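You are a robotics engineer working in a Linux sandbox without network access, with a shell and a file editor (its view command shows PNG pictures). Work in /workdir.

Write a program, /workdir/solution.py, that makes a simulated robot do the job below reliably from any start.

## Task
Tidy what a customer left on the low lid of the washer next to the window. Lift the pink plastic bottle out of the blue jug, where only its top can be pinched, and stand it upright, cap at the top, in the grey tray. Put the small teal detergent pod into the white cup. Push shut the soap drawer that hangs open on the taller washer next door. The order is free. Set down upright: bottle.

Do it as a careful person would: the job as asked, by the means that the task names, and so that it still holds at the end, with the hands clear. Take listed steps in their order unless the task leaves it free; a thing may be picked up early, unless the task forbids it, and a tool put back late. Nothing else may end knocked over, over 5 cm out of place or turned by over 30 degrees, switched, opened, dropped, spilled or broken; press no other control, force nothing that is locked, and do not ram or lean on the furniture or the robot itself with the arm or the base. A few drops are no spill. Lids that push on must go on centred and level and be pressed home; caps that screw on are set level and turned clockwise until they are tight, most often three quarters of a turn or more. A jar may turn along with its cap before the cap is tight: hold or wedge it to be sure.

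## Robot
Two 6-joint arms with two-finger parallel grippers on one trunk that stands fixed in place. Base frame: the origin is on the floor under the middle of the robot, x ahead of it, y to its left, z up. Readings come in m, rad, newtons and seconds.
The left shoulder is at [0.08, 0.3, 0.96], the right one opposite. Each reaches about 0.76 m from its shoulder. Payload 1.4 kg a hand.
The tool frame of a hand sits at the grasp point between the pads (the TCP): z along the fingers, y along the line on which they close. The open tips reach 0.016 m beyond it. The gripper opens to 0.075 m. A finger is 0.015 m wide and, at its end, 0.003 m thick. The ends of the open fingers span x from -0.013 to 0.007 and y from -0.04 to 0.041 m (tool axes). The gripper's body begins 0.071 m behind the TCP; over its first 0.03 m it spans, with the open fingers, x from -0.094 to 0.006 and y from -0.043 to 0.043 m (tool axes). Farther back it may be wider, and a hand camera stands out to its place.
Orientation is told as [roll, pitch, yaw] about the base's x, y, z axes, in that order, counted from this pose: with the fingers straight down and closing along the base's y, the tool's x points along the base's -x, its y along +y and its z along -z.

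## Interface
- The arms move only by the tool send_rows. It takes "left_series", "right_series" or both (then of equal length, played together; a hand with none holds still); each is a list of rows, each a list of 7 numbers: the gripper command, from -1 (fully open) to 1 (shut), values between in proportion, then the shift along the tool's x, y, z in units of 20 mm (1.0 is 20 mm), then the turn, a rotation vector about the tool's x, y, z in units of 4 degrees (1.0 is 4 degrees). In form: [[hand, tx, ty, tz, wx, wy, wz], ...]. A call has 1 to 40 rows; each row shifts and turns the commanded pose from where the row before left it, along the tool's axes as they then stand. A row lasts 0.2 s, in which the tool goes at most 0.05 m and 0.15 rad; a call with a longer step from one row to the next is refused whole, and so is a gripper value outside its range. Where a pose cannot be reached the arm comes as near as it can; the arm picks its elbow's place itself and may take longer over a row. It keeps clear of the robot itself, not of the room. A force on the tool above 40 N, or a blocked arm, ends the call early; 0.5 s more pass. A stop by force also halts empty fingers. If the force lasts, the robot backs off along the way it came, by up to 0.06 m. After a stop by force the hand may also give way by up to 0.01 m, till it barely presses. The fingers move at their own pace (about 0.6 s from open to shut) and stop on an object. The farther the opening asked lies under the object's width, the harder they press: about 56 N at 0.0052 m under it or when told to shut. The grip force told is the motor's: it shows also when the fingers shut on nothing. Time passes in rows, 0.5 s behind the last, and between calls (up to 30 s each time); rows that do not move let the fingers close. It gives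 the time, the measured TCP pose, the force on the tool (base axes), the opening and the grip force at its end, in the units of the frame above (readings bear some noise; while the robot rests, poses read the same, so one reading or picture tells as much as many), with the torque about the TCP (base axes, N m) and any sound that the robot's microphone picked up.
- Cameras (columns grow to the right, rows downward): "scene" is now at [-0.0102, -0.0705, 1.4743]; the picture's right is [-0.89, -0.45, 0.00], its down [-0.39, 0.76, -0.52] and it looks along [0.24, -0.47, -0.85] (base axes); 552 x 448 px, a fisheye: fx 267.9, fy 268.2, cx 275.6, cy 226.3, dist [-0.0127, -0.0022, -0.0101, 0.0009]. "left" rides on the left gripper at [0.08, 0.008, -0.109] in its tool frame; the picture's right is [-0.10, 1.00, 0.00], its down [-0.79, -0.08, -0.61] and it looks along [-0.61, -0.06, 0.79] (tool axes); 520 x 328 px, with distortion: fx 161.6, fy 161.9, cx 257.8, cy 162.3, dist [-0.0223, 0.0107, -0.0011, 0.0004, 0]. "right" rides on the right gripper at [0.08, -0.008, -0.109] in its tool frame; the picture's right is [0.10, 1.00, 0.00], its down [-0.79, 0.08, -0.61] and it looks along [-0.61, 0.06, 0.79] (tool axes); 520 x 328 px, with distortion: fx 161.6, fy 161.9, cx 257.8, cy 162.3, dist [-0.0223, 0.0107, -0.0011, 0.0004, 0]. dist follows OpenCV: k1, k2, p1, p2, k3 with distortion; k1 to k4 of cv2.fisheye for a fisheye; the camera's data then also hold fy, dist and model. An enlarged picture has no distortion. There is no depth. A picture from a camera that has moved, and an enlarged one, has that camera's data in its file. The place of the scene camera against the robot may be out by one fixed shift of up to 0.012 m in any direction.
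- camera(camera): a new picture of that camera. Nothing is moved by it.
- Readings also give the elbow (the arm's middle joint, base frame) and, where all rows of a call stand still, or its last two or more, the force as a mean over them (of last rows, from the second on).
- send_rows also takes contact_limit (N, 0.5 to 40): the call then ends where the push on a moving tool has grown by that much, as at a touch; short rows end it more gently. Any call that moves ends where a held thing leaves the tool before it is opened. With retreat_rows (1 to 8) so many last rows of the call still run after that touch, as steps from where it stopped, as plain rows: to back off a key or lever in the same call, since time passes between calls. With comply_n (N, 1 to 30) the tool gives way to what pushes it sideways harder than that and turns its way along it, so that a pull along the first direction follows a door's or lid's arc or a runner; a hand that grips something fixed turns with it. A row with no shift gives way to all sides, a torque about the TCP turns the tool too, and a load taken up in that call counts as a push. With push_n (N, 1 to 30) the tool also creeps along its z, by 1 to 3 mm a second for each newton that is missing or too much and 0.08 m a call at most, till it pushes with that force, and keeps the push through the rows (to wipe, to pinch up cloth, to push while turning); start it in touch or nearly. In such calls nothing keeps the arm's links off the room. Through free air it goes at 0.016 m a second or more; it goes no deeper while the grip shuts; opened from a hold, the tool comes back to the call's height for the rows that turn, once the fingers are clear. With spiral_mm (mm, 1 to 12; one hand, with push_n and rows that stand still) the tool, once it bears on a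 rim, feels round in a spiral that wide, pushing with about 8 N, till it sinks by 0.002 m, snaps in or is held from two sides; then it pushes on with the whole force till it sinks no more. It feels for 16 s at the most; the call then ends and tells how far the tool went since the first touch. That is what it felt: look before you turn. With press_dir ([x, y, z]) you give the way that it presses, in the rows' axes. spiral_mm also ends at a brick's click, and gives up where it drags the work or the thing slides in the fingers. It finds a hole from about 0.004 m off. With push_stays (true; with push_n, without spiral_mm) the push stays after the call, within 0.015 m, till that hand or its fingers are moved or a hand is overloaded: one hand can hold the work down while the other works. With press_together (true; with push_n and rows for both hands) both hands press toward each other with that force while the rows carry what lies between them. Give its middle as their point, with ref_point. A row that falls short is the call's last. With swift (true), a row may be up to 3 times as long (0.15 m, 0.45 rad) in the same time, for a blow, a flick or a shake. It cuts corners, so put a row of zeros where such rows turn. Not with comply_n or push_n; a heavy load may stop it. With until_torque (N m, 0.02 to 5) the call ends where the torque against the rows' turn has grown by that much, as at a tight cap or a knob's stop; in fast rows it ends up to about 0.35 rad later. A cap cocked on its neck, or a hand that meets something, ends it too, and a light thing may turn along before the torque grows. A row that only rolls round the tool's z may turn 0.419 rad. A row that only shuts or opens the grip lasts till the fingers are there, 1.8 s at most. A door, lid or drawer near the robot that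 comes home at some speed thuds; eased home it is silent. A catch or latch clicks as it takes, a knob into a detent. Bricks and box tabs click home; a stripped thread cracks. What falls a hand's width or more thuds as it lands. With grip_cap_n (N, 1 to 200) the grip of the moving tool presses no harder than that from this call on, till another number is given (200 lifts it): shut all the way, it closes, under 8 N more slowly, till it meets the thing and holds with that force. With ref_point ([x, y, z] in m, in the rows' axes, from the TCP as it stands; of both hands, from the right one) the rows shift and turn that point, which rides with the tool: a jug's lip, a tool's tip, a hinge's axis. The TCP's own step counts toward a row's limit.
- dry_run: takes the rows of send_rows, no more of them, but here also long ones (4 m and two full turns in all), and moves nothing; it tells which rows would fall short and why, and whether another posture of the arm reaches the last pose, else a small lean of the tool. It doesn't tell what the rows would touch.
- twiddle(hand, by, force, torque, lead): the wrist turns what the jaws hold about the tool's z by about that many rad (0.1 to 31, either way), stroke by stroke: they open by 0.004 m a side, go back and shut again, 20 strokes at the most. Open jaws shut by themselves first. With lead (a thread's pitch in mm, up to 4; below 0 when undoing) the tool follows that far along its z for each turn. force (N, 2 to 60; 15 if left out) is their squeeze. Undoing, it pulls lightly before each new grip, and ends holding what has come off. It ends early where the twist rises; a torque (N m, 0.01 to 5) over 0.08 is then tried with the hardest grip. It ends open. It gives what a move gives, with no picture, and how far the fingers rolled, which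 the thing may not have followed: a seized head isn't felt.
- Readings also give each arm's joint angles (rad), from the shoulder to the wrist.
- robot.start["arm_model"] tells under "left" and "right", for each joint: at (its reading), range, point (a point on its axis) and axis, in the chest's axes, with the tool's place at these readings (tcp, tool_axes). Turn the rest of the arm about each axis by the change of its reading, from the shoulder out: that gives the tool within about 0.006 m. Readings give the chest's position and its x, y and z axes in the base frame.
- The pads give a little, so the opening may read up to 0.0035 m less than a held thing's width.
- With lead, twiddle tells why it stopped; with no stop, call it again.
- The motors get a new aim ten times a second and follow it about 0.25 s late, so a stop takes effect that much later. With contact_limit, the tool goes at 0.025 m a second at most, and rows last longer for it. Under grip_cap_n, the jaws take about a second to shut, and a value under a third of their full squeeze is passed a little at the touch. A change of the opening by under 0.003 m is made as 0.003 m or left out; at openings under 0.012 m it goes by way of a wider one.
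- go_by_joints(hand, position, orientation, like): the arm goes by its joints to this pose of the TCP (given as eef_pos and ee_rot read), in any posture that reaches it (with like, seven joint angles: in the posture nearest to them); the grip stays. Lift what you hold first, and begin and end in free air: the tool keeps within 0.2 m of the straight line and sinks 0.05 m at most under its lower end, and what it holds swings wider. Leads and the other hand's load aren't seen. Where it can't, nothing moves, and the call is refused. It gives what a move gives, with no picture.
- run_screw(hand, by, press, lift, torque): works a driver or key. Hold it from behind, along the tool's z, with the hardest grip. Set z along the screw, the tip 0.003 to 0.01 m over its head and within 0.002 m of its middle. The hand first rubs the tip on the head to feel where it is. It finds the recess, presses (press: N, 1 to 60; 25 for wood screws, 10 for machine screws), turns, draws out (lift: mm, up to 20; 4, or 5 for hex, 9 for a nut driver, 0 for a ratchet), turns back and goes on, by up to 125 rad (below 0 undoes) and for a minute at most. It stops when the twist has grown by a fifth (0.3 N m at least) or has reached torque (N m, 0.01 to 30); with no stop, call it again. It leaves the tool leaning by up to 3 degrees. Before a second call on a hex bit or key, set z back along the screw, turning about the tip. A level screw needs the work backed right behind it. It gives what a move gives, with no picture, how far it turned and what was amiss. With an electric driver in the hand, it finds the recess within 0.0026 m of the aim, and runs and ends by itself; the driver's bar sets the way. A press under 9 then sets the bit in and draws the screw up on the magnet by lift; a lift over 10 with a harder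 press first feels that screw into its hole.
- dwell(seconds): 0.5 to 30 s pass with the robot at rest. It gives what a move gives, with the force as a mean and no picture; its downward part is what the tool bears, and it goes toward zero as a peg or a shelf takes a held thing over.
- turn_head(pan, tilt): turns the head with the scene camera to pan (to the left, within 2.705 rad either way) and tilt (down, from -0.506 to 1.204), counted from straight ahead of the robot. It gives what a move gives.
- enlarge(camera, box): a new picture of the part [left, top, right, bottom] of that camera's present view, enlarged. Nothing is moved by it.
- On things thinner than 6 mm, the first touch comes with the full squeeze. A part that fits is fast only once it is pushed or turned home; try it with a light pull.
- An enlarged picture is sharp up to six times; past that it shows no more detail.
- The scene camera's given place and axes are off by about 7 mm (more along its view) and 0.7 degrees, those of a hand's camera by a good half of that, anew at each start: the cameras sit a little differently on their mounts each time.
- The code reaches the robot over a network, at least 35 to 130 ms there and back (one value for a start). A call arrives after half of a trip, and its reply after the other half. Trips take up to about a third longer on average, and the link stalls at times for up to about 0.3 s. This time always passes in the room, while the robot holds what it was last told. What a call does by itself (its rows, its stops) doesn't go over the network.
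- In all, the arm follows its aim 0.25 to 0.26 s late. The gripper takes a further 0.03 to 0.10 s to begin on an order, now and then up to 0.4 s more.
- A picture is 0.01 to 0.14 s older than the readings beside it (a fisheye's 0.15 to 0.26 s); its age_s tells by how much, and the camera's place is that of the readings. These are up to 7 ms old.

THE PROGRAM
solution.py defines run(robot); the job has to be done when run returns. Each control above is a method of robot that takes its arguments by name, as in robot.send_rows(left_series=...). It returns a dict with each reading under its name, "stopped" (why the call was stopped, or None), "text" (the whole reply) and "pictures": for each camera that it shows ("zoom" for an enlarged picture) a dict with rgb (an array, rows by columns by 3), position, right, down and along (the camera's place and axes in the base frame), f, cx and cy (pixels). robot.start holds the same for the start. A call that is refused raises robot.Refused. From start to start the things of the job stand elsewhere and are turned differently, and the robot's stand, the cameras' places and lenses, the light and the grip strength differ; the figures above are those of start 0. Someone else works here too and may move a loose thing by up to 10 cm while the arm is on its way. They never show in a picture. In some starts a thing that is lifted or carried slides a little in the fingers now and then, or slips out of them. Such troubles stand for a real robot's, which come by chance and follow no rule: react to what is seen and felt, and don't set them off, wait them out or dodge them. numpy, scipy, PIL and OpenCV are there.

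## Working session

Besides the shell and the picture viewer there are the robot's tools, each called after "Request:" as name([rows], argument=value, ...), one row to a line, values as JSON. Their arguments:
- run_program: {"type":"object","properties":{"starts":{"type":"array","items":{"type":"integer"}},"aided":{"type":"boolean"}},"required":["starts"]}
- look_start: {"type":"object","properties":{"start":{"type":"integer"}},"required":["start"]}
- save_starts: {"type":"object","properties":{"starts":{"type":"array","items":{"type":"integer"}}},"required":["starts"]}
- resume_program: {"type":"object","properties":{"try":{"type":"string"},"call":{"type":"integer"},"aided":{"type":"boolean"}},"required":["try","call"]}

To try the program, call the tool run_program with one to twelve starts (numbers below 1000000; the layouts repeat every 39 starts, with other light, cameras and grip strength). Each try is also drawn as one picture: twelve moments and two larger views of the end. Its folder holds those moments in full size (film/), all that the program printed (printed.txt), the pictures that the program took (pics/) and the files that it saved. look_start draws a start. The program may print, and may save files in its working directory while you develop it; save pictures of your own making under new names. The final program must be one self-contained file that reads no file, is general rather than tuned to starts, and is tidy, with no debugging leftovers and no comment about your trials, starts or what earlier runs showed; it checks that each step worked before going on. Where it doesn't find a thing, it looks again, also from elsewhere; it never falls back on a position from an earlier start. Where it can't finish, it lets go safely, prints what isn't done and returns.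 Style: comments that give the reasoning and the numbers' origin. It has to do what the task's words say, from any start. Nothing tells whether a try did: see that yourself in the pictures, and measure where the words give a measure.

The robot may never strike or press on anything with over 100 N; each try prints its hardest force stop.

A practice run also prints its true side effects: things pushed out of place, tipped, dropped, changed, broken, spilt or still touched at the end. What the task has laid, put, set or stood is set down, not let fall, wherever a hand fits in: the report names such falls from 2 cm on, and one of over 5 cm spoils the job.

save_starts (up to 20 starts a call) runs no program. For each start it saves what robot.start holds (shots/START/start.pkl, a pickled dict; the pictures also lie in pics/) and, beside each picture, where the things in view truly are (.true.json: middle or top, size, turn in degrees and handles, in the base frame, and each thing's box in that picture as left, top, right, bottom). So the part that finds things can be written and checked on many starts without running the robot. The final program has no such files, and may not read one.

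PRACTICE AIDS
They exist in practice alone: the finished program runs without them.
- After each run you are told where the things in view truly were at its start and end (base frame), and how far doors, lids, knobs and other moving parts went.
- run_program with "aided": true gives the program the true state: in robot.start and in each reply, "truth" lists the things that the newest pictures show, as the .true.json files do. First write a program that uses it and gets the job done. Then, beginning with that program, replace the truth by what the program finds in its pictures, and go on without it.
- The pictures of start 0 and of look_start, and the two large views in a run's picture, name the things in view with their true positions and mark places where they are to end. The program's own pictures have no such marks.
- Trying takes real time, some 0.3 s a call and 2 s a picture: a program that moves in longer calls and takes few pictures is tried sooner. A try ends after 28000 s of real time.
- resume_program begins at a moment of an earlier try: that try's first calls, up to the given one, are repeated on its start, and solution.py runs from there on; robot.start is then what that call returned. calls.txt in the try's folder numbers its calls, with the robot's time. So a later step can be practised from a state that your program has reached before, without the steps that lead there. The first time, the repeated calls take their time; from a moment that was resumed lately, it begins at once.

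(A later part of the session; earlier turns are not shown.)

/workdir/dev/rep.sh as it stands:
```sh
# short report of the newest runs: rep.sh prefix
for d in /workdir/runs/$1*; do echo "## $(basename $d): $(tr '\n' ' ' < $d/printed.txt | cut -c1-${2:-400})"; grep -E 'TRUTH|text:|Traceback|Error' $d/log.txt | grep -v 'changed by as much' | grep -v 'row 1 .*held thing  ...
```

Request:
run_program(starts=[104,105,106,107,110,112,114,115,116,83,93], aided=true)

```text
start 104: the program ran to its end; ended at 194 s after 131 calls; force stops 0; side effects: none; picture: runs/019_start104/film.png
truly, at the start (base frame, m): opened softener bottle middle [0.701, -0.158, 1.008], turned -84.0 degrees; counter catch tray middle [0.721, 0.038, 0.935], turned -32.0 degrees; detergent pod middle [0.592, -0.197, 0.914], turned 24.0 degrees; dosing cup middle [0.697, -0.357, 0.948], turned -177.0 degrees; washer 3 soap drawer middle [0.476, 0.32, 0.794], slid to 0.1 (shut 0.0, open 0.15); washer 3 stop key middle [0.514, 0.452, 0.934], slid to -0.0 (shut 0.0, open 0.003); washer 3 start key middle [0.509, 0.502, 0.934], slid to -0.0 (shut 0.0, open 0.003); washer 4 soap drawer middle [0.647, -0.356, 0.794], slid to 0.0 (shut 0.0, open 0.15); wringer drip jug middle [0.701, -0.158, 0.97], turned -84.0 degrees; lid middle [0.701, -0.158, 1.099], turned -84.0 degrees; washer 4 door middle [0.57, -0.092, 0.572], turned to 0.0 degrees (shut 0.0, open 92.0); washer 3 door middle [0.499, 0.594, 0.572], turned to 0.0 degrees (shut 0.0, open 112.0); washer 4 normal key middle [0.83, 0.211, 0.964], slid to -0.0 (shut 0.0, open 0.003)
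truly, at the end (base frame, m): opened softener bottle middle [0.708, 0.026, 1.008], turned -61.0 degrees; counter catch tray middle [0.721, 0.038, 0.935], turned -32.0 degrees; dosing cup middle [0.7, -0.358, 0.948], turned -177.0 degrees; washer 3 soap drawer middle [0.576, 0.33, 0.794], slid to 0.0 (shut 0.0, open 0.15); washer 3 start key middle [0.509, 0.502, 0.934], slid to -0.0 (shut 0.0, open 0.003); washer 3 rinse key middle [0.495, 0.626, 0.927], slid to -0.0 (shut 0.0, open 0.003); washer 3 cold key middle [0.496, 0.661, 0.959], slid to -0.0 (shut 0.0, open 0.003); washer 3 quick key middle [0.491, 0.66, 0.927], slid to -0.0 (shut 0.0, open 0.003); washer 3 stop key middle [0.514, 0.452, 0.934], slid to -0.0 (shut 0.0, open 0.003); washer 3 warm key middle [0.493, 0.694, 0.959], slid to -0.0 (shut 0.0, open 0.003); washer 3 gentle key middle [0.488, 0.694, 0.927], slid to -0.0 (shut 0.0, open 0.003); washer 3 hot key middle [0.489, 0.728, 0.959], slid to -0.0 (shut 0.0, open 0.003); washer 3 normal key middle [0.484, 0.728, 0.927], slid to -0.0 (shut 0.0, open 0.003); washer 4 soap drawer middle [0.647, -0.356, 0.794], slid to 0.0 (shut 0.0, open 0.15); wringer drip jug middle [0.696, -0.16, 0.97], turned -84.0 degrees; washer 3 vault lock middle [0.506, 0.844, 0.93], turned to 0.0 degrees (shut 0.0, open 90.0)
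truly, parts that move: washer 3 soap drawer slides from 0 (shut) to 150 (open) mm: 100 at the start, 0 to 100 on the way, 0 at the end; washer 3 stop key slides from 0 (shut) to 3 (open) mm: -0 at the start, -0 to -0 on the way, -0 at the end; washer 3 start key slides from 0 (shut) to 3 (open) mm: -0 at the start, -0 to -0 on the way, -0 at the end; washer 4 soap drawer slides from 0 (shut) to 150 (open) mm: 0 at the start, 0 to 0 on the way, 0 at the end; washer 4 door turns from 0 (shut) to 92 (open) degrees: 0 at the start, 0 to 0 on the way, 0 at the end; washer 3 door turns from 0 (shut) to 112 (open) degrees: 0 at the start, 0 to 0 on the way, 0 at the end; washer 4 normal key slides from 0 (shut) to 3 (open) mm: -0 at the start, -0 to -0 on the way, -0 at the end; washer 3 rinse key slides from 0 (shut) to 3 (open) mm: -0 at the start, -0 to -0 on the way, -0 at the end
All done.

start 105: the program ran to its end; ended at 211 s after 145 calls; force stops 0; side effects: none; picture: runs/019_start105/film.png
truly, at the start (base frame, m): opened softener bottle middle [0.657, -0.333, 1.008], turned -96.0 degrees; counter catch tray middle [0.629, -0.079, 0.935], turned -162.0 degrees; detergent pod middle [0.55, -0.439, 0.914], turned 67.0 degrees; dosing cup middle [0.603, -0.545, 0.948], turned -73.0 degrees; washer 3 soap drawer middle [0.539, 0.187, 0.794], slid to 0.1 (shut 0.0, open 0.15); wringer drip jug middle [0.657, -0.333, 0.97], turned -96.0 degrees; washer 4 soap drawer middle [0.563, -0.51, 0.794], slid to 0.0 (shut 0.0, open 0.15); washer 3 rinse key middle [0.622, 0.482, 0.927], slid to -0.0 (shut 0.0, open 0.003); washer 3 quick key middle [0.625, 0.516, 0.927], slid to -0.0 (shut 0.0, open 0.003); washer 3 cold key middle [0.63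, 0.516, 0.959], slid to -0.0 (shut 0.0, open 0.003); lid middle [0.657, -0.333, 1.099], turned -96.0 degrees; washer 3 gentle key middle [0.629, 0.55, 0.927], slid to -0.0 (shut 0.0, open 0.003); washer 4 door middle [0.544, -0.236, 0.572], turned to 0.0 degrees (shut 0.0, open 92.0); washer 3 warm key middle [0.634, 0.549, 0.959], slid to -0.0 (shut 0.0, open 0.003); washer 3 normal key middle [0.633, 0.584, 0.927], slid to -0.0 (shut 0.0, open 0.003); washer 3 hot key middle [0.638, 0.583, 0.959], slid to -0.0 (shut 0.0, open 0.003)
truly, at the end (base frame, m): opened softener bottle middle [0.633, -0.087, 1.008], turned -72.0 degrees; counter catch tray middle [0.629, -0.079, 0.935], turned -162.0 degrees; detergent pod middle [0.596, -0.543, 0.931]; dosing cup middle [0.602, -0.546, 0.948], turned -73.0 degrees; washer 3 soap drawer middle [0.638, 0.176, 0.794], slid to -0.0 (shut 0.0, open 0.15); washer 3 start key middle [0.609, 0.358, 0.934], slid to -0.0 (shut 0.0, open 0.003); washer 3 rinse key middle [0.622, 0.482, 0.927], slid to -0.0 (shut 0.0, open 0.003); washer 3 stop key middle [0.604, 0.308, 0.934], slid to -0.0 (shut 0.0, open 0.003); washer 3 cold key middle [0.63, 0.516, 0.959], slid to -0.0 (shut 0.0, open 0.003); washer 3 quick key middle [0.625, 0.516, 0.927], slid to -0.0 (shut 0.0, open 0.003); washer 3 warm key middle [0.634, 0.549, 0.959], slid to -0.0 (shut 0.0, open 0.003); washer 3 gentle key middle [0.629, 0.55, 0.927], slid to -0.0 (shut 0.0, open 0.003); washer 4 soap drawer middle [0.563, -0.51, 0.794], slid to 0.0 (shut 0.0, open 0.15); washer 3 hot key middle [0.638, 0.583, 0.959], slid to -0.0 (shut 0.0, open 0.003); washer 3 normal key middle [0.633, 0.584, 0.927], slid to -0.0 (shut 0.0, open 0.003); wringer drip jug middle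 [0.654, -0.334, 0.97], turned -96.0 degrees
truly, parts that move: washer 3 soap drawer slides from 0 (shut) to 150 (open) mm: 100 at the start, -0 to 100 on the way, -0 at the end; washer 4 soap drawer slides from 0 (shut) to 150 (open) mm: 0 at the start, 0 to 0 on the way, 0 at the end; washer 3 rinse key slides from 0 (shut) to 3 (open) mm: -0 at the start, -0 to -0 on the way, -0 at the end; washer 3 quick key slides from 0 (shut) to 3 (open) mm: -0 at the start, -0 to -0 on the way, -0 at the end; washer 3 cold key slides from 0 (shut) to 3 (open) mm: -0 at the start, -0 to -0 on the way, -0 at the end; washer 3 gentle key slides from 0 (shut) to 3 (open) mm: -0 at the start, -0 to -0 on the way, -0 at the end; washer 4 door turns from 0 (shut) to 92 (open) degrees: 0 at the start, 0 to 0 on the way, 0 at the end; washer 3 warm key slides from 0 (shut) to 3 (open) mm: -0 at the start, -0 to -0 on the way, -0 at the end
All done.

start 106: the program ran to its end; ended at 232 s after 156 calls; force stops 0; side effects: none; picture: runs/019_start106/film.png
truly, at the start (base frame, m): opened softener bottle middle [0.699, -0.238, 1.008], turned -95.0 degrees; counter catch tray middle [0.738, -0.062, 0.935], turned 113.0 degrees; detergent pod middle [0.655, -0.346, 0.914], turned 179.0 degrees; dosing cup middle [0.735, -0.413, 0.948], turned -126.0 degrees; washer 3 soap drawer middle [0.562, 0.194, 0.794], slid to 0.1 (shut 0.0, open 0.15); washer 4 soap drawer middle [0.602, -0.502, 0.794], slid to 0.0 (shut 0.0, open 0.15); washer 3 rinse key middle [0.637, 0.491, 0.927], slid to -0.0 (shut 0.0, open 0.003); wringer drip jug middle [0.699, -0.238, 0.97], turned -95.0 degrees; washer 3 quick key middle [0.64, 0.525, 0.927], slid to -0.0 (shut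 0.0, open 0.003); washer 3 gentle key middle [0.643, 0.559, 0.927], slid to -0.0 (shut 0.0, open 0.003); washer 4 door middle [0.576, -0.228, 0.572], turned to 0.0 degrees (shut 0.0, open 92.0); lid middle [0.699, -0.238, 1.099], turned -95.0 degrees; washer 3 normal key middle [0.646, 0.593, 0.927], slid to -0.0 (shut 0.0, open 0.003); washer 3 door middle [0.635, 0.459, 0.572], turned to 0.0 degrees (shut 0.0, open 112.0)
truly, at the end (base frame, m): opened softener bottle middle [0.72, -0.075, 1.008], turned -82.0 degrees; counter catch tray middle [0.738, -0.062, 0.935], turned 113.0 degrees; dosing cup middle [0.734, -0.415, 0.948], turned -126.0 degrees; washer 3 soap drawer middle [0.661, 0.186, 0.794], slid to -0.0 (shut 0.0, open 0.15); washer 3 start key middle [0.628, 0.367, 0.934], slid to -0.0 (shut 0.0, open 0.003); washer 3 rinse key middle [0.637, 0.491, 0.927], slid to -0.0 (shut 0.0, open 0.003); washer 3 stop key middle [0.624, 0.317, 0.934], slid to -0.0 (shut 0.0, open 0.003); washer 3 cold key middle [0.646, 0.525, 0.959], slid to -0.0 (shut 0.0, open 0.003); washer 3 quick key middle [0.64, 0.525, 0.927], slid to -0.0 (shut 0.0, open 0.003); washer 3 warm key middle [0.648, 0.559, 0.959], slid to -0.0 (shut 0.0, open 0.003); washer 3 gentle key middle [0.643, 0.559, 0.927], slid to -0.0 (shut 0.0, open 0.003); washer 3 hot key middle [0.651, 0.593, 0.959], slid to -0.0 (shut 0.0, open 0.003); washer 3 normal key middle [0.646, 0.593, 0.927], slid to -0.0 (shut 0.0, open 0.003); washer 4 soap drawer middle [0.602, -0.502, 0.794], slid to 0.0 (shut 0.0, open 0.15)
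truly, parts that move: washer 3 soap drawer slides from 0 (shut) to 150 (open) mm: 100 at the start, -0 to 100 on the way, -0 at the end; washer 4 soap drawer slides from 0 (shut) to 150 (open) mm: 0 at the start, 0 to 0 on the way, 0 at the end; washer 3 rinse key slides from 0 (shut) to 3 (open) mm: -0 at the start, -0 to -0 on the way, -0 at the end; washer 3 quick key slides from 0 (shut) to 3 (open) mm: -0 at the start, -0 to -0 on the way, -0 at the end; washer 3 gentle key slides from 0 (shut) to 3 (open) mm: -0 at the start, -0 to -0 on the way, -0 at the end; washer 4 door turns from 0 (shut) to 92 (open) degrees: 0 at the start, 0 to 0 on the way, 0 at the end; washer 3 normal key slides from 0 (shut) to 3 (open) mm: -0 at the start, -0 to -0 on the way, -0 at the end; washer 3 door turns from 0 (shut) to 112 (open) degrees: 0 at the start, 0 to 0 on the way, 0 at the end
Looking again: not found: pod.
All done.

start 107: the program ran to its end; ended at 252 s after 179 calls; force stops 0; side effects: none; picture: runs/019_start107/film.png
truly, at the start (base frame, m): opened softener bottle middle [0.657, -0.319, 1.008], turned -96.0 degrees; counter catch tray middle [0.671, -0.062, 0.935], turned 9.0 degrees; detergent pod middle [0.537, -0.528, 0.914], turned -172.0 degrees; dosing cup middle [0.69, -0.507, 0.948], turned -68.0 degrees; washer 3 soap drawer middle [0.529, 0.156, 0.794], slid to 0.1 (shut 0.0, open 0.15); washer 3 stop key middle [0.593, 0.278, 0.934], slid to -0.0 (shut 0.0, open 0.003); washer 3 start key middle [0.598, 0.327, 0.934], slid to -0.0 (shut 0.0, open 0.003); washer 3 rinse key middle [0.609, 0.452, 0.927], slid to -0.0 (shut 0.0, open 0.003); wringer drip jug middle [0.657, -0.319, 0.97], turned -96.0 degrees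; washer 3 quick key middle [0.612, 0.486, 0.927], slid to -0.0 (shut 0.0, open 0.003); washer 3 cold key middle [0.618, 0.485, 0.959], slid to -0.0 (shut 0.0, open 0.003); washer 4 soap drawer middle [0.56, -0.541, 0.794], slid to 0.0 (shut 0.0, open 0.15); washer 3 gentle key middle [0.616, 0.519, 0.927], slid to -0.0 (shut 0.0, open 0.003); washer 3 warm key middle [0.621, 0.519, 0.959], slid to -0.0 (shut 0.0, open 0.003); lid middle [0.657, -0.319, 1.099], turned -96.0 degrees; washer 3 normal key middle [0.619, 0.553, 0.927], slid to -0.0 (shut 0.0, open 0.003)
truly, at the end (base frame, m): opened softener bottle middle [0.677, -0.067, 1.008], turned -74.0 degrees; counter catch tray middle [0.671, -0.062, 0.935], turned 9.0 degrees; detergent pod middle [0.689, -0.508, 0.93]; dosing cup middle [0.692, -0.509, 0.948], turned -68.0 degrees; washer 3 soap drawer middle [0.629, 0.146, 0.794], slid to -0.0 (shut 0.0, open 0.15); washer 3 rinse key middle [0.609, 0.452, 0.927], slid to -0.0 (shut 0.0, open 0.003); washer 3 start key middle [0.598, 0.327, 0.934], slid to -0.0 (shut 0.0, open 0.003); washer 3 cold key middle [0.618, 0.485, 0.959], slid to -0.0 (shut 0.0, open 0.003); washer 3 quick key middle [0.612, 0.486, 0.927], slid to -0.0 (shut 0.0, open 0.003); washer 3 warm key middle [0.621, 0.519, 0.959], slid to -0.0 (shut 0.0, open 0.003); washer 3 gentle key middle [0.616, 0.519, 0.927], slid to -0.0 (shut 0.0, open 0.003); washer 3 stop key middle [0.593, 0.278, 0.934], slid to -0.0 (shut 0.0, open 0.003); washer 3 hot key middle [0.624, 0.553, 0.959], slid to -0.0 (shut 0.0, open 0.003); washer 3 normal key middle [0.619, 0.553, 0.927], slid to -0.0 (shut 0.0, open 0.003); washer 4 soap drawer middle [0.56, -0.541, 0.794], slid to 0.0 (shut 0.0, open 0.15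); wringer drip jug middle [0.656, -0.319, 0.97], turned -95.0 degrees
truly, parts that move: washer 3 soap drawer slides from 0 (shut) to 150 (open) mm: 100 at the start, -0 to 100 on the way, -0 at the end; washer 3 stop key slides from 0 (shut) to 3 (open) mm: -0 at the start, -0 to -0 on the way, -0 at the end; washer 3 start key slides from 0 (shut) to 3 (open) mm: -0 at the start, -0 to -0 on the way, -0 at the end; washer 3 rinse key slides from 0 (shut) to 3 (open) mm: -0 at the start, -0 to -0 on the way, -0 at the end; washer 3 quick key slides from 0 (shut) to 3 (open) mm: -0 at the start, -0 to -0 on the way, -0 at the end; washer 3 cold key slides from 0 (shut) to 3 (open) mm: -0 at the start, -0 to -0 on the way, -0 at the end; washer 4 soap drawer slides from 0 (shut) to 150 (open) mm: 0 at the start, 0 to 0 on the way, 0 at the end; washer 3 gentle key slides from 0 (shut) to 3 (open) mm: -0 at the start, -0 to -0 on the way, -0 at the end
Looking again: not found: pod.
All done.

start 110: the program ran to its end; ended at 240 s after 160 calls; force stops 0; side effects: none; picture: runs/019_start110/film.png
truly, at the start (base frame, m): opened softener bottle middle [0.739, -0.209, 1.008], turned -90.0 degrees; counter catch tray middle [0.747, -0.036, 0.935], turned 9.0 degrees; dosing cup middle [0.743, -0.344, 0.948], turned -143.0 degrees; washer 3 soap drawer middle [0.564, 0.225, 0.794], slid to 0.1 (shut 0.0, open 0.15); washer 3 start key middle [0.615, 0.402, 0.934], slid to -0.0 (shut 0.0, open 0.003); washer 3 rinse key middle [0.614, 0.527, 0.927], slid to -0.0 (shut 0.0, open 0.003); washer 4 soap drawer middle [0.665, -0.465, 0.794], slid to 0.0 (shut 0.0, open 0.15); washer 3 quick key middle [0.613, 0.561, 0.927], slid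 to -0.0 (shut 0.0, open 0.003); washer 3 cold key middle [0.619, 0.561, 0.959], slid to -0.0 (shut 0.0, open 0.003); wringer drip jug middle [0.739, -0.209, 0.97], turned -90.0 degrees; washer 3 gentle key middle [0.613, 0.595, 0.927], slid to -0.0 (shut 0.0, open 0.003); washer 3 warm key middle [0.619, 0.595, 0.959], slid to -0.0 (shut 0.0, open 0.003); washer 4 door middle [0.616, -0.195, 0.572], turned to 0.0 degrees (shut 0.0, open 92.0); washer 3 normal key middle [0.613, 0.629, 0.927], slid to -0.0 (shut 0.0, open 0.003); washer 3 hot key middle [0.619, 0.629, 0.959], slid to -0.0 (shut 0.0, open 0.003); lid middle [0.739, -0.209, 1.099], turned -90.0 degrees
truly, at the end (base frame, m): opened softener bottle middle [0.738, -0.051, 1.008], turned -78.0 degrees; counter catch tray middle [0.747, -0.036, 0.935], turned 9.0 degrees; detergent pod middle [0.731, -0.338, 0.929]; dosing cup middle [0.732, -0.339, 0.948], turned -141.0 degrees; washer 3 soap drawer middle [0.664, 0.225, 0.794], slid to -0.0 (shut 0.0, open 0.15); washer 3 start key middle [0.615, 0.402, 0.934], slid to -0.0 (shut 0.0, open 0.003); washer 3 stop key middle [0.615, 0.352, 0.934], slid to -0.0 (shut 0.0, open 0.003); washer 3 rinse key middle [0.614, 0.527, 0.927], slid to -0.0 (shut 0.0, open 0.003); washer 3 cold key middle [0.619, 0.561, 0.959], slid to -0.0 (shut 0.0, open 0.003); washer 3 quick key middle [0.613, 0.561, 0.927], slid to -0.0 (shut 0.0, open 0.003); washer 3 warm key middle [0.619, 0.595, 0.959], slid to -0.0 (shut 0.0, open 0.003); washer 3 gentle key middle [0.613, 0.595, 0.927], slid to -0.0 (shut 0.0, open 0.003); washer 3 hot key middle [0.619, 0.629, 0.959], slid to -0.0 (shut 0.0, open 0.003); washer 3 normal key middle [0.613, 0.629, 0.927], slid to -0.0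 (shut 0.0, open 0.003); washer 4 soap drawer middle [0.665, -0.465, 0.794], slid to 0.0 (shut 0.0, open 0.15); wringer drip jug middle [0.737, -0.21, 0.97], turned -90.0 degrees
truly, parts that move: washer 3 soap drawer slides from 0 (shut) to 150 (open) mm: 100 at the start, -0 to 100 on the way, -0 at the end; washer 3 start key slides from 0 (shut) to 3 (open) mm: -0 at the start, -0 to -0 on the way, -0 at the end; washer 3 rinse key slides from 0 (shut) to 3 (open) mm: -0 at the start, -0 to -0 on the way, -0 at the end; washer 4 soap drawer slides from 0 (shut) to 150 (open) mm: 0 at the start, 0 to 0 on the way, 0 at the end; washer 3 quick key slides from 0 (shut) to 3 (open) mm: -0 at the start, -0 to -0 on the way, -0 at the end; washer 3 cold key slides from 0 (shut) to 3 (open) mm: -0 at the start, -0 to -0 on the way, -0 at the end; washer 3 gentle key slides from 0 (shut) to 3 (open) mm: -0 at the start, -0 to -0 on the way, -0 at the end; washer 3 warm key slides from 0 (shut) to 3 (open) mm: -0 at the start, -0 to -0 on the way, -0 at the end
All done.

start 112: the program ran to its end; ended at 206 s after 143 calls; force stops 0; side effects: none; picture: runs/019_start112/film.png
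truly, at the start (base frame, m): opened softener bottle middle [0.642, -0.209, 1.008], turned -97.0 degrees; counter catch tray middle [0.628, 0.019, 0.935], turned -3.0 degrees; detergent pod middle [0.557, -0.189, 0.914], turned -4.0 degrees; dosing cup middle [0.594, -0.411, 0.948], turned 124.0 degrees; washer 3 soap drawer middle [0.517, 0.217, 0.794], slid to 0.1 (shut 0.0, open 0.15); washer 3 start key middle [0.589, 0.387, 0.934], slid to -0.0 (shut 0.0, open 0.003); washer 4 soap drawer middle [0.536, -0.48, 0.794], slid to 0.0 (shut 0.0, open 0.15); wringer drip jug middle [0.642, -0.209, 0.97], turned -97.0 degrees; washer 3 rinse key middle [0.603, 0.511, 0.927], slid to -0.0 (shut 0.0, open 0.003); washer 3 quick key middle [0.606, 0.545, 0.927], slid to -0.0 (shut 0.0, open 0.003); washer 3 cold key middle [0.612, 0.544, 0.959], slid to -0.0 (shut 0.0, open 0.003); lid middle [0.642, -0.209, 1.099], turned -97.0 degrees; washer 4 door middle [0.519, -0.206, 0.572], turned to 0.0 degrees (shut 0.0, open 92.0); washer 3 gentle key middle [0.61, 0.579, 0.927], slid to -0.0 (shut 0.0, open 0.003); washer 3 warm key middle [0.616, 0.578, 0.959], slid to -0.0 (shut 0.0, open 0.003); washer 3 normal key middle [0.614, 0.612, 0.927], slid to -0.0 (shut 0.0, open 0.003)
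truly, at the end (base frame, m): opened softener bottle middle [0.639, -0.003, 1.008], turned -78.0 degrees; counter catch tray middle [0.628, 0.019, 0.935], turned -3.0 degrees; detergent pod middle [0.584, -0.412, 0.93]; dosing cup middle [0.587, -0.412, 0.948], turned 126.0 degrees; washer 3 soap drawer middle [0.617, 0.205, 0.794], slid to 0.0 (shut 0.0, open 0.15); washer 3 start key middle [0.589, 0.387, 0.934], slid to -0.0 (shut 0.0, open 0.003); washer 3 stop key middle [0.583, 0.337, 0.934], slid to -0.0 (shut 0.0, open 0.003); washer 4 soap drawer middle [0.536, -0.48, 0.794], slid to 0.0 (shut 0.0, open 0.15); washer 3 rinse key middle [0.603, 0.511, 0.927], slid to -0.0 (shut 0.0, open 0.003); washer 3 cold key middle [0.612, 0.544, 0.959], slid to -0.0 (shut 0.0, open 0.003); washer 3 quick key middle [0.606, 0.545, 0.927], slid to -0.0 (shut 0.0, open 0.003); washer 3 warm key middle [0.616, 0.578, 0.959], slid to -0.0 (shut 0.0, open 0.003); washer 3 gentle key middle [0.61, 0.579, 0.927], slid to -0.0 (shut 0.0, open 0.003); washer 3 hot key middle [0.62, 0.612, 0.959], slid to -0.0 (shut 0.0, open 0.003); washer 3 normal key middle [0.614, 0.612, 0.927], slid to -0.0 (shut 0.0, open 0.003); wringer drip jug middle [0.638, -0.208, 0.97], turned -96.0 degrees
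truly, parts that move: washer 3 soap drawer slides from 0 (shut) to 150 (open) mm: 100 at the start, 0 to 100 on the way, 0 at the end; washer 3 start key slides from 0 (shut) to 3 (open) mm: -0 at the start, -0 to -0 on the way, -0 at the end; washer 4 soap drawer slides from 0 (shut) to 150 (open) mm: 0 at the start, 0 to 0 on the way, 0 at the end; washer 3 rinse key slides from 0 (shut) to 3 (open) mm: -0 at the start, -0 to -0 on the way, -0 at the end; washer 3 quick key slides from 0 (shut) to 3 (open) mm: -0 at the start, -0 to -0 on the way, -0 at the end; washer 3 cold key slides from 0 (shut) to 3 (open) mm: -0 at the start, -0 to -0 on the way, -0 at the end; washer 4 door turns from 0 (shut) to 92 (open) degrees: 0 at the start, 0 to 0 on the way, 0 at the end; washer 3 gentle key slides from 0 (shut) to 3 (open) mm: -0 at the start, -0 to -0 on the way, -0 at the end
All done.

start 114: the program ran to its end; ended at 208 s after 144 calls; force stops 0; side effects: none; picture: runs/019_start114/film.png
truly, at the start (base frame, m): opened softener bottle middle [0.72, -0.172, 1.008], turned -86.0 degrees; counter catch tray middle [0.679, 0.051, 0.935], turned -43.0 degrees; detergent pod middle [0.653, -0.283, 0.914], turned 130.0 degrees; dosing cup middle [0.703, -0.415, 0.948], turned 139.0 degrees; washer 3 soap drawer middle [0.517, 0.287, 0.794], slid to 0.1 (shut 0.0, open 0.15); washer 3 stop key middle [0.56, 0.417, 0.934], slid to -0.0 (shut 0.0, open 0.003); washer 3 start key middle [0.557, 0.467, 0.934], slid to -0.0 (shut 0.0, open 0.003); washer 4 soap drawer middle [0.659, -0.396, 0.794], slid to 0.0 (shut 0.0, open 0.15); wringer drip jug middle [0.72, -0.172, 0.97], turned -86.0 degrees; washer 4 door middle [0.593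, -0.129, 0.572], turned to 0.0 degrees (shut 0.0, open 92.0); lid middle [0.72, -0.172, 1.099], turned -86.0 degrees; washer 3 door middle [0.551, 0.56, 0.572], turned to 0.0 degrees (shut 0.0, open 112.0)
truly, at the end (base frame, m): opened softener bottle middle [0.666, 0.036, 1.008], turned -69.0 degrees; counter catch tray middle [0.679, 0.051, 0.935], turned -43.0 degrees; detergent pod middle [0.696, -0.415, 0.929]; dosing cup middle [0.696, -0.416, 0.948], turned 142.0 degrees; washer 3 soap drawer middle [0.617, 0.293, 0.794], slid to -0.0 (shut 0.0, open 0.15); washer 3 start key middle [0.557, 0.467, 0.934], slid to -0.0 (shut 0.0, open 0.003); washer 3 rinse key middle [0.548, 0.592, 0.927], slid to -0.0 (shut 0.0, open 0.003); washer 3 stop key middle [0.56, 0.417, 0.934], slid to -0.0 (shut 0.0, open 0.003); washer 3 cold key middle [0.551, 0.626, 0.959], slid to -0.0 (shut 0.0, open 0.003); washer 3 quick key middle [0.546, 0.626, 0.927], slid to -0.0 (shut 0.0, open 0.003); washer 3 warm key middle [0.549, 0.66, 0.959], slid to -0.0 (shut 0.0, open 0.003); washer 3 gentle key middle [0.544, 0.66, 0.927], slid to -0.0 (shut 0.0, open 0.003); washer 3 hot key middle [0.547, 0.694, 0.959], slid to -0.0 (shut 0.0, open 0.003); washer 3 normal key middle [0.542, 0.694, 0.927], slid to -0.0 (shut 0.0, open 0.003); wringer drip jug middle [0.715, -0.173, 0.97], turned -86.0 degrees; washer 4 soap drawer middle [0.659, -0.396, 0.794], slid to 0.0 (shut 0.0, open 0.15)
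truly, parts that move: washer 3 soap drawer slides from 0 (shut) to 150 (open) mm: 100 at the start, -0 to 100 on the way, -0 at the end; washer 3 stop key slides from 0 (shut) to 3 (open) mm: -0 at the start, -0 to -0 on the way, -0 at the end; washer 3 start key slides from 0 (shut) to 3 (open) mm: -0 at the start, -0 to -0 on the way, -0 at the end; washer 4 soap drawer slides from 0 (shut) to 150 (open) mm: 0 at the start, 0 to 0 on the way, 0 at the end; washer 4 door turns from 0 (shut) to 92 (open) degrees: 0 at the start, 0 to 0 on the way, 0 at the end; washer 3 door turns from 0 (shut) to 112 (open) degrees: 0 at the start, 0 to 0 on the way, 0 at the end; washer 3 rinse key slides from 0 (shut) to 3 (open) mm: -0 at the start, -0 to -0 on the way, -0 at the end; washer 3 cold key slides from 0 (shut) to 3 (open) mm: -0 at the start, -0 to -0 on the way, -0 at the end
All done.

start 115: the program ran to its end; ended at 220 s after 156 calls; force stops 0; side effects: none; picture: runs/019_start115/film.png
truly, at the start (base frame, m): opened softener bottle middle [0.642, -0.128, 1.008], turned -93.0 degrees; counter catch tray middle [0.631, 0.049, 0.935], turned -19.0 degrees; detergent pod middle [0.648, -0.231, 0.914], turned 9.0 degrees; dosing cup middle [0.667, -0.313, 0.948], turned 16.0 degrees; washer 3 soap drawer middle [0.486, 0.259, 0.794], slid to 0.1 (shut 0.0, open 0.15); washer 3 stop key middle [0.544, 0.384, 0.934], slid to -0.0 (shut 0.0, open 0.003); washer 3 start key middle [0.546, 0.434, 0.934], slid to -0.0 (shut 0.0, open 0.003); washer 4 soap drawer middle [0.553, -0.435, 0.794], slid to 0.0 (shut 0.0, open 0.15); washer 3 rinse key middle [0.551, 0.559, 0.927], slid to -0.0 (shut 0.0, open 0.003); wringer drip jug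 middle [0.642, -0.128, 0.97], turned -93.0 degrees; washer 3 quick key middle [0.553, 0.593, 0.927], slid to -0.0 (shut 0.0, open 0.003); washer 3 cold key middle [0.558, 0.592, 0.959], slid to -0.0 (shut 0.0, open 0.003); washer 4 door middle [0.517, -0.163, 0.572], turned to 0.0 degrees (shut 0.0, open 92.0); washer 3 gentle key middle [0.554, 0.627, 0.927], slid to -0.0 (shut 0.0, open 0.003); lid middle [0.642, -0.128, 1.099], turned -93.0 degrees; washer 3 door middle [0.55, 0.526, 0.572], turned to 0.0 degrees (shut 0.0, open 112.0)
truly, at the end (base frame, m): opened softener bottle middle [0.625, 0.034, 1.008], turned -70.0 degrees; counter catch tray middle [0.631, 0.049, 0.935], turned -19.0 degrees; dosing cup middle [0.659, -0.307, 0.948], turned 15.0 degrees; washer 3 soap drawer middle [0.586, 0.254, 0.794], slid to -0.0 (shut 0.0, open 0.15); washer 3 start key middle [0.546, 0.434, 0.934], slid to -0.0 (shut 0.0, open 0.003); washer 3 rinse key middle [0.551, 0.559, 0.927], slid to -0.0 (shut 0.0, open 0.003); washer 3 stop key middle [0.544, 0.384, 0.934], slid to -0.0 (shut 0.0, open 0.003); washer 3 cold key middle [0.558, 0.592, 0.959], slid to -0.0 (shut 0.0, open 0.003); washer 3 quick key middle [0.553, 0.593, 0.927], slid to -0.0 (shut 0.0, open 0.003); washer 3 warm key middle [0.559, 0.626, 0.959], slid to -0.0 (shut 0.0, open 0.003); washer 3 gentle key middle [0.554, 0.627, 0.927], slid to -0.0 (shut 0.0, open 0.003); washer 4 soap drawer middle [0.553, -0.435, 0.794], slid to 0.0 (shut 0.0, open 0.15); washer 3 hot key middle [0.561, 0.66, 0.959], slid to -0.0 (shut 0.0, open 0.003); washer 3 normal key middle [0.556, 0.661, 0.927], slid to -0.0 (shut 0.0, open 0.003)
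truly, parts that move: washer 3 soap drawer slides from 0 (shut) to 150 (open) mm: 100 at the start, -0 to 100 on the way, -0 at the end; washer 3 stop key slides from 0 (shut) to 3 (open) mm: -0 at the start, -0 to -0 on the way, -0 at the end; washer 3 start key slides from 0 (shut) to 3 (open) mm: -0 at the start, -0 to -0 on the way, -0 at the end; washer 4 soap drawer slides from 0 (shut) to 150 (open) mm: 0 at the start, 0 to 0 on the way, 0 at the end; washer 3 rinse key slides from 0 (shut) to 3 (open) mm: -0 at the start, -0 to -0 on the way, -0 at the end; washer 3 quick key slides from 0 (shut) to 3 (open) mm: -0 at the start, -0 to -0 on the way, -0 at the end; washer 3 cold key slides from 0 (shut) to 3 (open) mm: -0 at the start, -0 to -0 on the way, -0 at the end; washer 4 door turns from 0 (shut) to 92 (open) degrees: 0 at the start, 0 to 0 on the way, 0 at the end
All done.

start 116: the program ran to its end; ended at 222 s after 145 calls; force stops 0; side effects: none; picture: runs/019_start116/film.png
truly, at the start (base frame, m): opened softener bottle middle [0.67, -0.218, 1.008], turned -95.0 degrees; counter catch tray middle [0.679, 0.022, 0.935], turned -31.0 degrees; detergent pod middle [0.624, -0.338, 0.914], turned -26.0 degrees; dosing cup middle [0.705, -0.366, 0.948], turned -167.0 degrees; washer 3 soap drawer middle [0.532, 0.229, 0.794], slid to 0.1 (shut 0.0, open 0.15); washer 3 start key middle [0.597, 0.402, 0.934], slid to -0.0 (shut 0.0, open 0.003); washer 4 soap drawer middle [0.576, -0.467, 0.794], slid to 0.0 (shut 0.0, open 0.15); wringer drip jug middle [0.67, -0.218, 0.97], turned -95.0 degrees; washer 3 rinse key middle [0.606, 0.526, 0.927], slid to -0.0 (shut 0.0, open 0.003); washer 3 quick key middle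 [0.609, 0.56, 0.927], slid to -0.0 (shut 0.0, open 0.003); washer 3 cold key middle [0.614, 0.56, 0.959], slid to -0.0 (shut 0.0, open 0.003); lid middle [0.67, -0.218, 1.099], turned -95.0 degrees; washer 4 door middle [0.548, -0.194, 0.572], turned to 0.0 degrees (shut 0.0, open 92.0); washer 3 gentle key middle [0.611, 0.594, 0.927], slid to -0.0 (shut 0.0, open 0.003); washer 3 warm key middle [0.617, 0.594, 0.959], slid to -0.0 (shut 0.0, open 0.003); washer 3 normal key middle [0.614, 0.628, 0.927], slid to -0.0 (shut 0.0, open 0.003)
truly, at the end (base frame, m): opened softener bottle middle [0.681, 0.016, 1.008], turned -75.0 degrees; counter catch tray middle [0.679, 0.022, 0.935], turned -31.0 degrees; dosing cup middle [0.708, -0.367, 0.948], turned -166.0 degrees; washer 3 soap drawer middle [0.631, 0.221, 0.794], slid to -0.0 (shut 0.0, open 0.15); washer 3 start key middle [0.597, 0.402, 0.934], slid to -0.0 (shut 0.0, open 0.003); washer 3 stop key middle [0.593, 0.352, 0.934], slid to -0.0 (shut 0.0, open 0.003); washer 4 soap drawer middle [0.576, -0.467, 0.794], slid to 0.0 (shut 0.0, open 0.15); washer 3 rinse key middle [0.606, 0.526, 0.927], slid to -0.0 (shut 0.0, open 0.003); washer 3 cold key middle [0.614, 0.56, 0.959], slid to -0.0 (shut 0.0, open 0.003); washer 3 quick key middle [0.609, 0.56, 0.927], slid to -0.0 (shut 0.0, open 0.003); washer 3 warm key middle [0.617, 0.594, 0.959], slid to -0.0 (shut 0.0, open 0.003); washer 3 gentle key middle [0.611, 0.594, 0.927], slid to -0.0 (shut 0.0, open 0.003); washer 3 hot key middle [0.619, 0.628, 0.959], slid to -0.0 (shut 0.0, open 0.003); washer 3 normal key middle [0.614, 0.628, 0.927], slid to -0.0 (shut 0.0, open 0.003); wringer drip jug middle [0.668, -0.219, 0.97], turned -94.0 degrees
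truly, parts that move: washer 3 soap drawer slides from 0 (shut) to 150 (open) mm: 100 at the start, -0 to 100 on the way, -0 at the end; washer 3 start key slides from 0 (shut) to 3 (open) mm: -0 at the start, -0 to -0 on the way, -0 at the end; washer 4 soap drawer slides from 0 (shut) to 150 (open) mm: 0 at the start, 0 to 0 on the way, 0 at the end; washer 3 rinse key slides from 0 (shut) to 3 (open) mm: -0 at the start, -0 to -0 on the way, -0 at the end; washer 3 quick key slides from 0 (shut) to 3 (open) mm: -0 at the start, -0 to -0 on the way, -0 at the end; washer 3 cold key slides from 0 (shut) to 3 (open) mm: -0 at the start, -0 to -0 on the way, -0 at the end; washer 4 door turns from 0 (shut) to 92 (open) degrees: 0 at the start, 0 to 0 on the way, 0 at the end; washer 3 gentle key slides from 0 (shut) to 3 (open) mm: -0 at the start, -0 to -0 on the way, -0 at the end
All done.

start 83: the program ran to its end; ended at 256 s after 170 calls; force stops 0; side effects: none; picture: runs/019_start83/film.png
truly, at the start (base frame, m): opened softener bottle middle [0.72, -0.093, 1.008], turned -90.0 degrees; counter catch tray middle [0.698, 0.069, 0.935], turned -100.0 degrees; detergent pod middle [0.627, -0.078, 0.914], turned -161.0 degrees; dosing cup middle [0.672, -0.281, 0.948], turned 112.0 degrees; washer 3 soap drawer middle [0.509, 0.245, 0.794], slid to 0.1 (shut 0.0, open 0.15); washer 3 start key middle [0.56, 0.422, 0.934], slid to -0.0 (shut 0.0, open 0.003); washer 4 soap drawer middle [0.609, -0.445, 0.794], slid to 0.0 (shut 0.0, open 0.15); washer 3 rinse key middle [0.559, 0.547, 0.927], slid to -0.0 (shut 0.0, open 0.003); washer 3 quick key middle [0.559, 0.581, 0.927], slid to -0.0 (shut 0.0, open 0.003); washer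 4 door middle [0.56, -0.175, 0.572], turned to 0.0 degrees (shut 0.0, open 92.0); wringer drip jug middle [0.72, -0.093, 0.97], turned -90.0 degrees; washer 3 door middle [0.559, 0.515, 0.572], turned to 0.0 degrees (shut 0.0, open 112.0); lid middle [0.72, -0.093, 1.099], turned -90.0 degrees
truly, at the end (base frame, m): opened softener bottle middle [0.676, 0.067, 1.008], turned -77.0 degrees; counter catch tray middle [0.698, 0.069, 0.935], turned -100.0 degrees; dosing cup middle [0.673, -0.282, 0.948], turned 112.0 degrees; washer 3 soap drawer middle [0.609, 0.245, 0.794], slid to -0.0 (shut 0.0, open 0.15); washer 3 rinse key middle [0.559, 0.547, 0.927], slid to -0.0 (shut 0.0, open 0.003); washer 3 start key middle [0.56, 0.422, 0.934], slid to -0.0 (shut 0.0, open 0.003); washer 3 cold key middle [0.564, 0.581, 0.959], slid to -0.0 (shut 0.0, open 0.003); washer 3 quick key middle [0.559, 0.581, 0.927], slid to -0.0 (shut 0.0, open 0.003); washer 3 warm key middle [0.564, 0.615, 0.959], slid to -0.0 (shut 0.0, open 0.003); washer 3 stop key middle [0.56, 0.372, 0.934], slid to -0.0 (shut 0.0, open 0.003); washer 3 gentle key middle [0.559, 0.615, 0.927], slid to -0.0 (shut 0.0, open 0.003); washer 3 hot key middle [0.564, 0.649, 0.959], slid to -0.0 (shut 0.0, open 0.003); washer 3 normal key middle [0.559, 0.649, 0.927], slid to -0.0 (shut 0.0, open 0.003); washer 4 soap drawer middle [0.609, -0.445, 0.794], slid to 0.0 (shut 0.0, open 0.15); washer 3 vault lock middle [0.593, 0.762, 0.93], turned to 0.0 degrees (shut 0.0, open 90.0)
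truly, parts that move: washer 3 soap drawer slides from 0 (shut) to 150 (open) mm: 100 at the start, -0 to 100 on the way, -0 at the end; washer 3 start key slides from 0 (shut) to 3 (open) mm: -0 at the start, -0 to -0 on the way, -0 at the end; washer 4 soap drawer slides from 0 (shut) to 150 (open) mm: 0 at the start, 0 to 0 on the way, 0 at the end; washer 3 rinse key slides from 0 (shut) to 3 (open) mm: -0 at the start, -0 to -0 on the way, -0 at the end; washer 3 quick key slides from 0 (shut) to 3 (open) mm: -0 at the start, -0 to -0 on the way, -0 at the end; washer 4 door turns from 0 (shut) to 92 (open) degrees: 0 at the start, 0 to 0 on the way, 0 at the end; washer 3 door turns from 0 (shut) to 112 (open) degrees: 0 at the start, 0 to 0 on the way, 0 at the end; washer 3 cold key slides from 0 (shut) to 3 (open) mm: -0 at the start, -0 to -0 on the way, -0 at the end
All done.

start 93: the program ran to its end; ended at 212 s after 145 calls; force stops 0; side effects: none; picture: runs/019_start93/film.png
truly, at the start (base frame, m): opened softener bottle middle [0.664, -0.164, 1.008], turned -90.0 degrees; counter catch tray middle [0.633, 0.09, 0.935], turned 64.0 degrees; detergent pod middle [0.597, -0.273, 0.914], turned 151.0 degrees; dosing cup middle [0.66, -0.439, 0.948], turned -87.0 degrees; washer 3 soap drawer middle [0.489, 0.271, 0.794], slid to 0.1 (shut 0.0, open 0.15); washer 3 stop key middle [0.54, 0.399, 0.934], slid to -0.0 (shut 0.0, open 0.003); washer 3 start key middle [0.54, 0.449, 0.934], slid to -0.0 (shut 0.0, open 0.003); washer 4 soap drawer middle [0.592, -0.418, 0.794], slid to 0.0 (shut 0.0, open 0.15); wringer drip jug middle [0.664, -0.164, 0.97], turned -90.0 degrees; washer 3 rinse key middle [0.538,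 0.574, 0.927], slid to -0.0 (shut 0.0, open 0.003); lid middle [0.664, -0.164, 1.099], turned -90.0 degrees; washer 4 door middle [0.541, -0.148, 0.572], turned to 0.0 degrees (shut 0.0, open 92.0); washer 3 door middle [0.539, 0.542, 0.572], turned to 0.0 degrees (shut 0.0, open 112.0)
truly, at the end (base frame, m): opened softener bottle middle [0.621, 0.099, 1.008], turned -67.0 degrees; counter catch tray middle [0.633, 0.09, 0.935], turned 64.0 degrees; detergent pod middle [0.665, -0.441, 0.931]; dosing cup middle [0.661, -0.441, 0.948], turned -84.0 degrees; washer 3 soap drawer middle [0.589, 0.272, 0.794], slid to -0.0 (shut 0.0, open 0.15); washer 3 start key middle [0.54, 0.449, 0.934], slid to -0.0 (shut 0.0, open 0.003); washer 3 rinse key middle [0.538, 0.574, 0.927], slid to -0.0 (shut 0.0, open 0.003); washer 3 stop key middle [0.54, 0.399, 0.934], slid to -0.0 (shut 0.0, open 0.003); washer 3 cold key middle [0.543, 0.608, 0.959], slid to -0.0 (shut 0.0, open 0.003); washer 3 quick key middle [0.538, 0.608, 0.927], slid to -0.0 (shut 0.0, open 0.003); washer 3 warm key middle [0.543, 0.642, 0.959], slid to -0.0 (shut 0.0, open 0.003); washer 3 gentle key middle [0.538, 0.642, 0.927], slid to -0.0 (shut 0.0, open 0.003); washer 3 hot key middle [0.543, 0.676, 0.959], slid to -0.0 (shut 0.0, open 0.003); washer 3 normal key middle [0.538, 0.676, 0.927], slid to -0.0 (shut 0.0, open 0.003); washer 4 soap drawer middle [0.592, -0.418, 0.794], slid to 0.0 (shut 0.0, open 0.15); washer 3 vault lock middle [0.571, 0.789, 0.93], turned to 0.0 degrees (shut 0.0, open 90.0)
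truly, parts that move: washer 3 soap drawer slides from 0 (shut) to 150 (open) mm: 100 at the start, -0 to 100 on the way, -0 at the end; washer 3 stop key slides from 0 (shut) to 3 (open) mm: -0 at the start, -0 to -0 on the way, -0 at the end; washer 3 start key slides from 0 (shut) to 3 (open) mm: -0 at the start, -0 to -0 on the way, -0 at the end; washer 4 soap drawer slides from 0 (shut) to 150 (open) mm: 0 at the start, 0 to 0 on the way, 0 at the end; washer 3 rinse key slides from 0 (shut) to 3 (open) mm: -0 at the start, -0 to -0 on the way, -0 at the end; washer 4 door turns from 0 (shut) to 92 (open) degrees: 0 at the start, 0 to 0 on the way, 0 at the end; washer 3 door turns from 0 (shut) to 112 (open) degrees: 0 at the start, 0 to 0 on the way, 0 at the end; washer 3 cold key slides from 0 (shut) to 3 (open) mm: -0 at the start, -0 to -0 on the way, -0 at the end
All done.
```

```bash
cd /workdir/dev; bash rep.sh 019 200 6; cat v3.py; python -W ignore v3.py 019 | tail -12; cat x1.py | head -20; python -W ignore x1.py 9 | tail -14
```

```text
## 019_start104: All done. 
## 019_start105: All done. 
110 163.5 TRUTH jug [-5. 0. 0.] 0
## 019_start106: Looking again: not found: pod. All done. 
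 45 83.9 TRUTH pod [-14. -94. 0.] 0
## 019_start107: Looking again: not found: pod. All done. 
 43 83.8 TRUTH pod [92. -9. 0.] 0
 72 119.1 TRUTH jug [-7. 1. 0.] 0
 77 123.7 TRUTH jug [ 4. -1. 0.] 0
## 019_start110: All done. 
 99 146.2 TRUTH cup [-11. 5. 0.] 0
## 019_start112: All done. 
 78 120.9 TRUTH cup [-7. -1. 0.] 0
104 154.8 TRUTH jug [-4. 0. 0.] 0
105 155.8 TRUTH jug [-5. 0. 0.] 0
## 019_start114: All done. 
 83 123.9 TRUTH cup [-7. -1. 0.] 0
## 019_start115: All done. 
 93 127.4 TRUTH cup [-8. 6. 0.] 0
## 019_start116: All done. 
## 019_start83: All done. 
## 019_start93: All done. 
import pickle,sys,glob,numpy as np
from truth import SH,frame
for d in sorted(glob.glob('../runs/01[1-3]*')):
    C=pickle.load(open(d+'/calls.pkl','rb'))['calls']; last=None
    for i,(n,k,r) in enumerate(C):
        for t in r.get('truth') or []:
            if SH.get(t['name'])=='pod': last=(i,t)
    print(d[8:],last[0],len(C),{k:v for k,v in last[1].items() if k not in('name','box','camera')})
011_start25 169 170 {'centre': [0.687, -0.287, 0.927], 'corners': [[0.706, -0.299, 0.916], [0.706, -0.276, 0.93], [0.67, -0.273, 0.938], [0.67, -0.3, 0.911]], 'top_z': 0.946}
012_start0 153 154 {'centre': [0.25, -0.677, 0.916], 'corners': [[0.278, -0.682, 0.915], [0.249, -0.649, 0.914], [0.222, -0.672, 0.916], [0.253, -0.705, 0.915]], 'top_z': 0.927}
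012_start11 145 146 {'centre': [0.712, -0.337, 0.93], 'corners': [[0.732, -0.338, 0.916], [0.726, -0.321, 0.936], [0.692, -0.337, 0.939], [0.698, -0.352, 0.917]], 'top_z': 0.953}
012_start18 197 198 {'centre': [0.727, -0.329, 0.929], 'corners': [[0.743, -0.315, 0.943], [0.72, -0.307, 0.915], [0.712, -0.345, 0.911], [0.738, -0.347, 0.938]], 'top_z': 0.951}
012_start33 155 156 {'centre': [0.65, -0.228, 0.931], 'corners': [[0.66, -0.207, 0.916], [0.641, -0.21, 0.95], [0.639, -0.246, 0.943], [0.661, -0.245, 0.919]], 'top_z': 0.952}
012_start4 146 147 {'centre': [0.581, -0.313, 0.927], 'corners': [[0.603, -0.316, 0.945], [0.589, -0.293, 0.921], [0.559, -0.31, 0.91], [0.569, -0.333, 0.933]], 'top_z': 0.947}
012_start8 139 140 {'centre': [0.575, -0.396, 0.934], 'corners': [[0.593, -0.385, 0.933], [0.578, -0.377, 0.931], [0.559, -0.414, 0.935], [0.566, -0.416, 0.934]], 'top_z': 0.961}
013_start0 181 182 {'centre': [0.189, -0.813, 0.991], 'corners': [[0.211, -0.831, 0.994], [0.2, -0.791, 0.979], [0.164, -0.8, 0.991], [0.178, -0.834, 1.005]], 'top_z': 1.008}
013_start11 157 158 {'centre': [0.716, -0.336, 0.93], 'corners': [[0.727, -0.317, 0.945], [0.704, -0.317, 0.912], [0.705, -0.356, 0.916], [0.728, -0.355, 0.947]], 'top_z': 0.95}
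013_start16 163 164 {'centre': [0.292, -0.656, 0.93], 'corners': [[0.315, -0.652, 0.916], [0.301, -0.636, 0.947], [0.271, -0.656, 0.949], [0.285, -0.676, 0.919]], 'top_z': 0.95}
013_start2 152 153 {'centre': [0.6, -0.392, 0.929], 'corners': [[0.619, -0.383, 0.921], [0.591, -0.372, 0.947], [0.582, -0.407, 0.942], [0.609, -0.412, 0.917]], 'top_z': 0.949}
import pickle,glob,numpy as np,sys
E=[];o=[]
for d in sorted(glob.glob('/workdir/runs/0%s*/calls.pkl'%(sys.argv[1] if len(sys.argv)>1 else ''))):
    C=pickle.load(open(d,'rb'))['calls']; seq=[]
    for n,k,r in C:
        if n!='send_rows': continue
        h='left' if 'left_series' in k else 'right'; w=(1-k[h+'_series'][-1][0])/2*.075
        if w>0.055 or (w<0.001 and r[h+'_grip_width']<0.003): E.append(r[h+'_finger_force'])
        if 0.01<w<0.04: seq.append((r[h+'_grip_width'],r[h+'_finger_force']))
    if seq: s=np.array(seq); o.append('%s g%.1f F%.1f..%.1f'%(d.split('/')[-2].replace('_start',':'),1e3*s[0,0],s[0,1],s[:,1].min()))
print(' | '.join(o)); print(np.percentile(E,[50,90,99,99.9]))
for s in (83,93):
    C=pickle.load(open(f'/workdir/runs/018_start{s}/calls.pkl','rb'))['calls']; last=None; o=[]
    for i,(n,k,r) in enumerate(C):
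        t=[t for t in r.get('truth',[]) or [] if 'pod' in t['name']]
        if t and (last is None or np.linalg.norm(np.subtract(last,t[0]['centre']))>0.03): last=t[0]['centre']; o.append('%d %s'%(i+1,last))
    print(s,*o)
Traceback (most recent call last):
  File "/workdir/dev/x1.py", line 11, in <module>
    print(' | '.join(o)); print(np.percentile(E,[50,90,99,99.9]))
                                ~~~~~~~~~~~~~^^^^^^^^^^^^^^^^^^^
IndexError: index -1 is out of bounds for axis 0 with size 0
```

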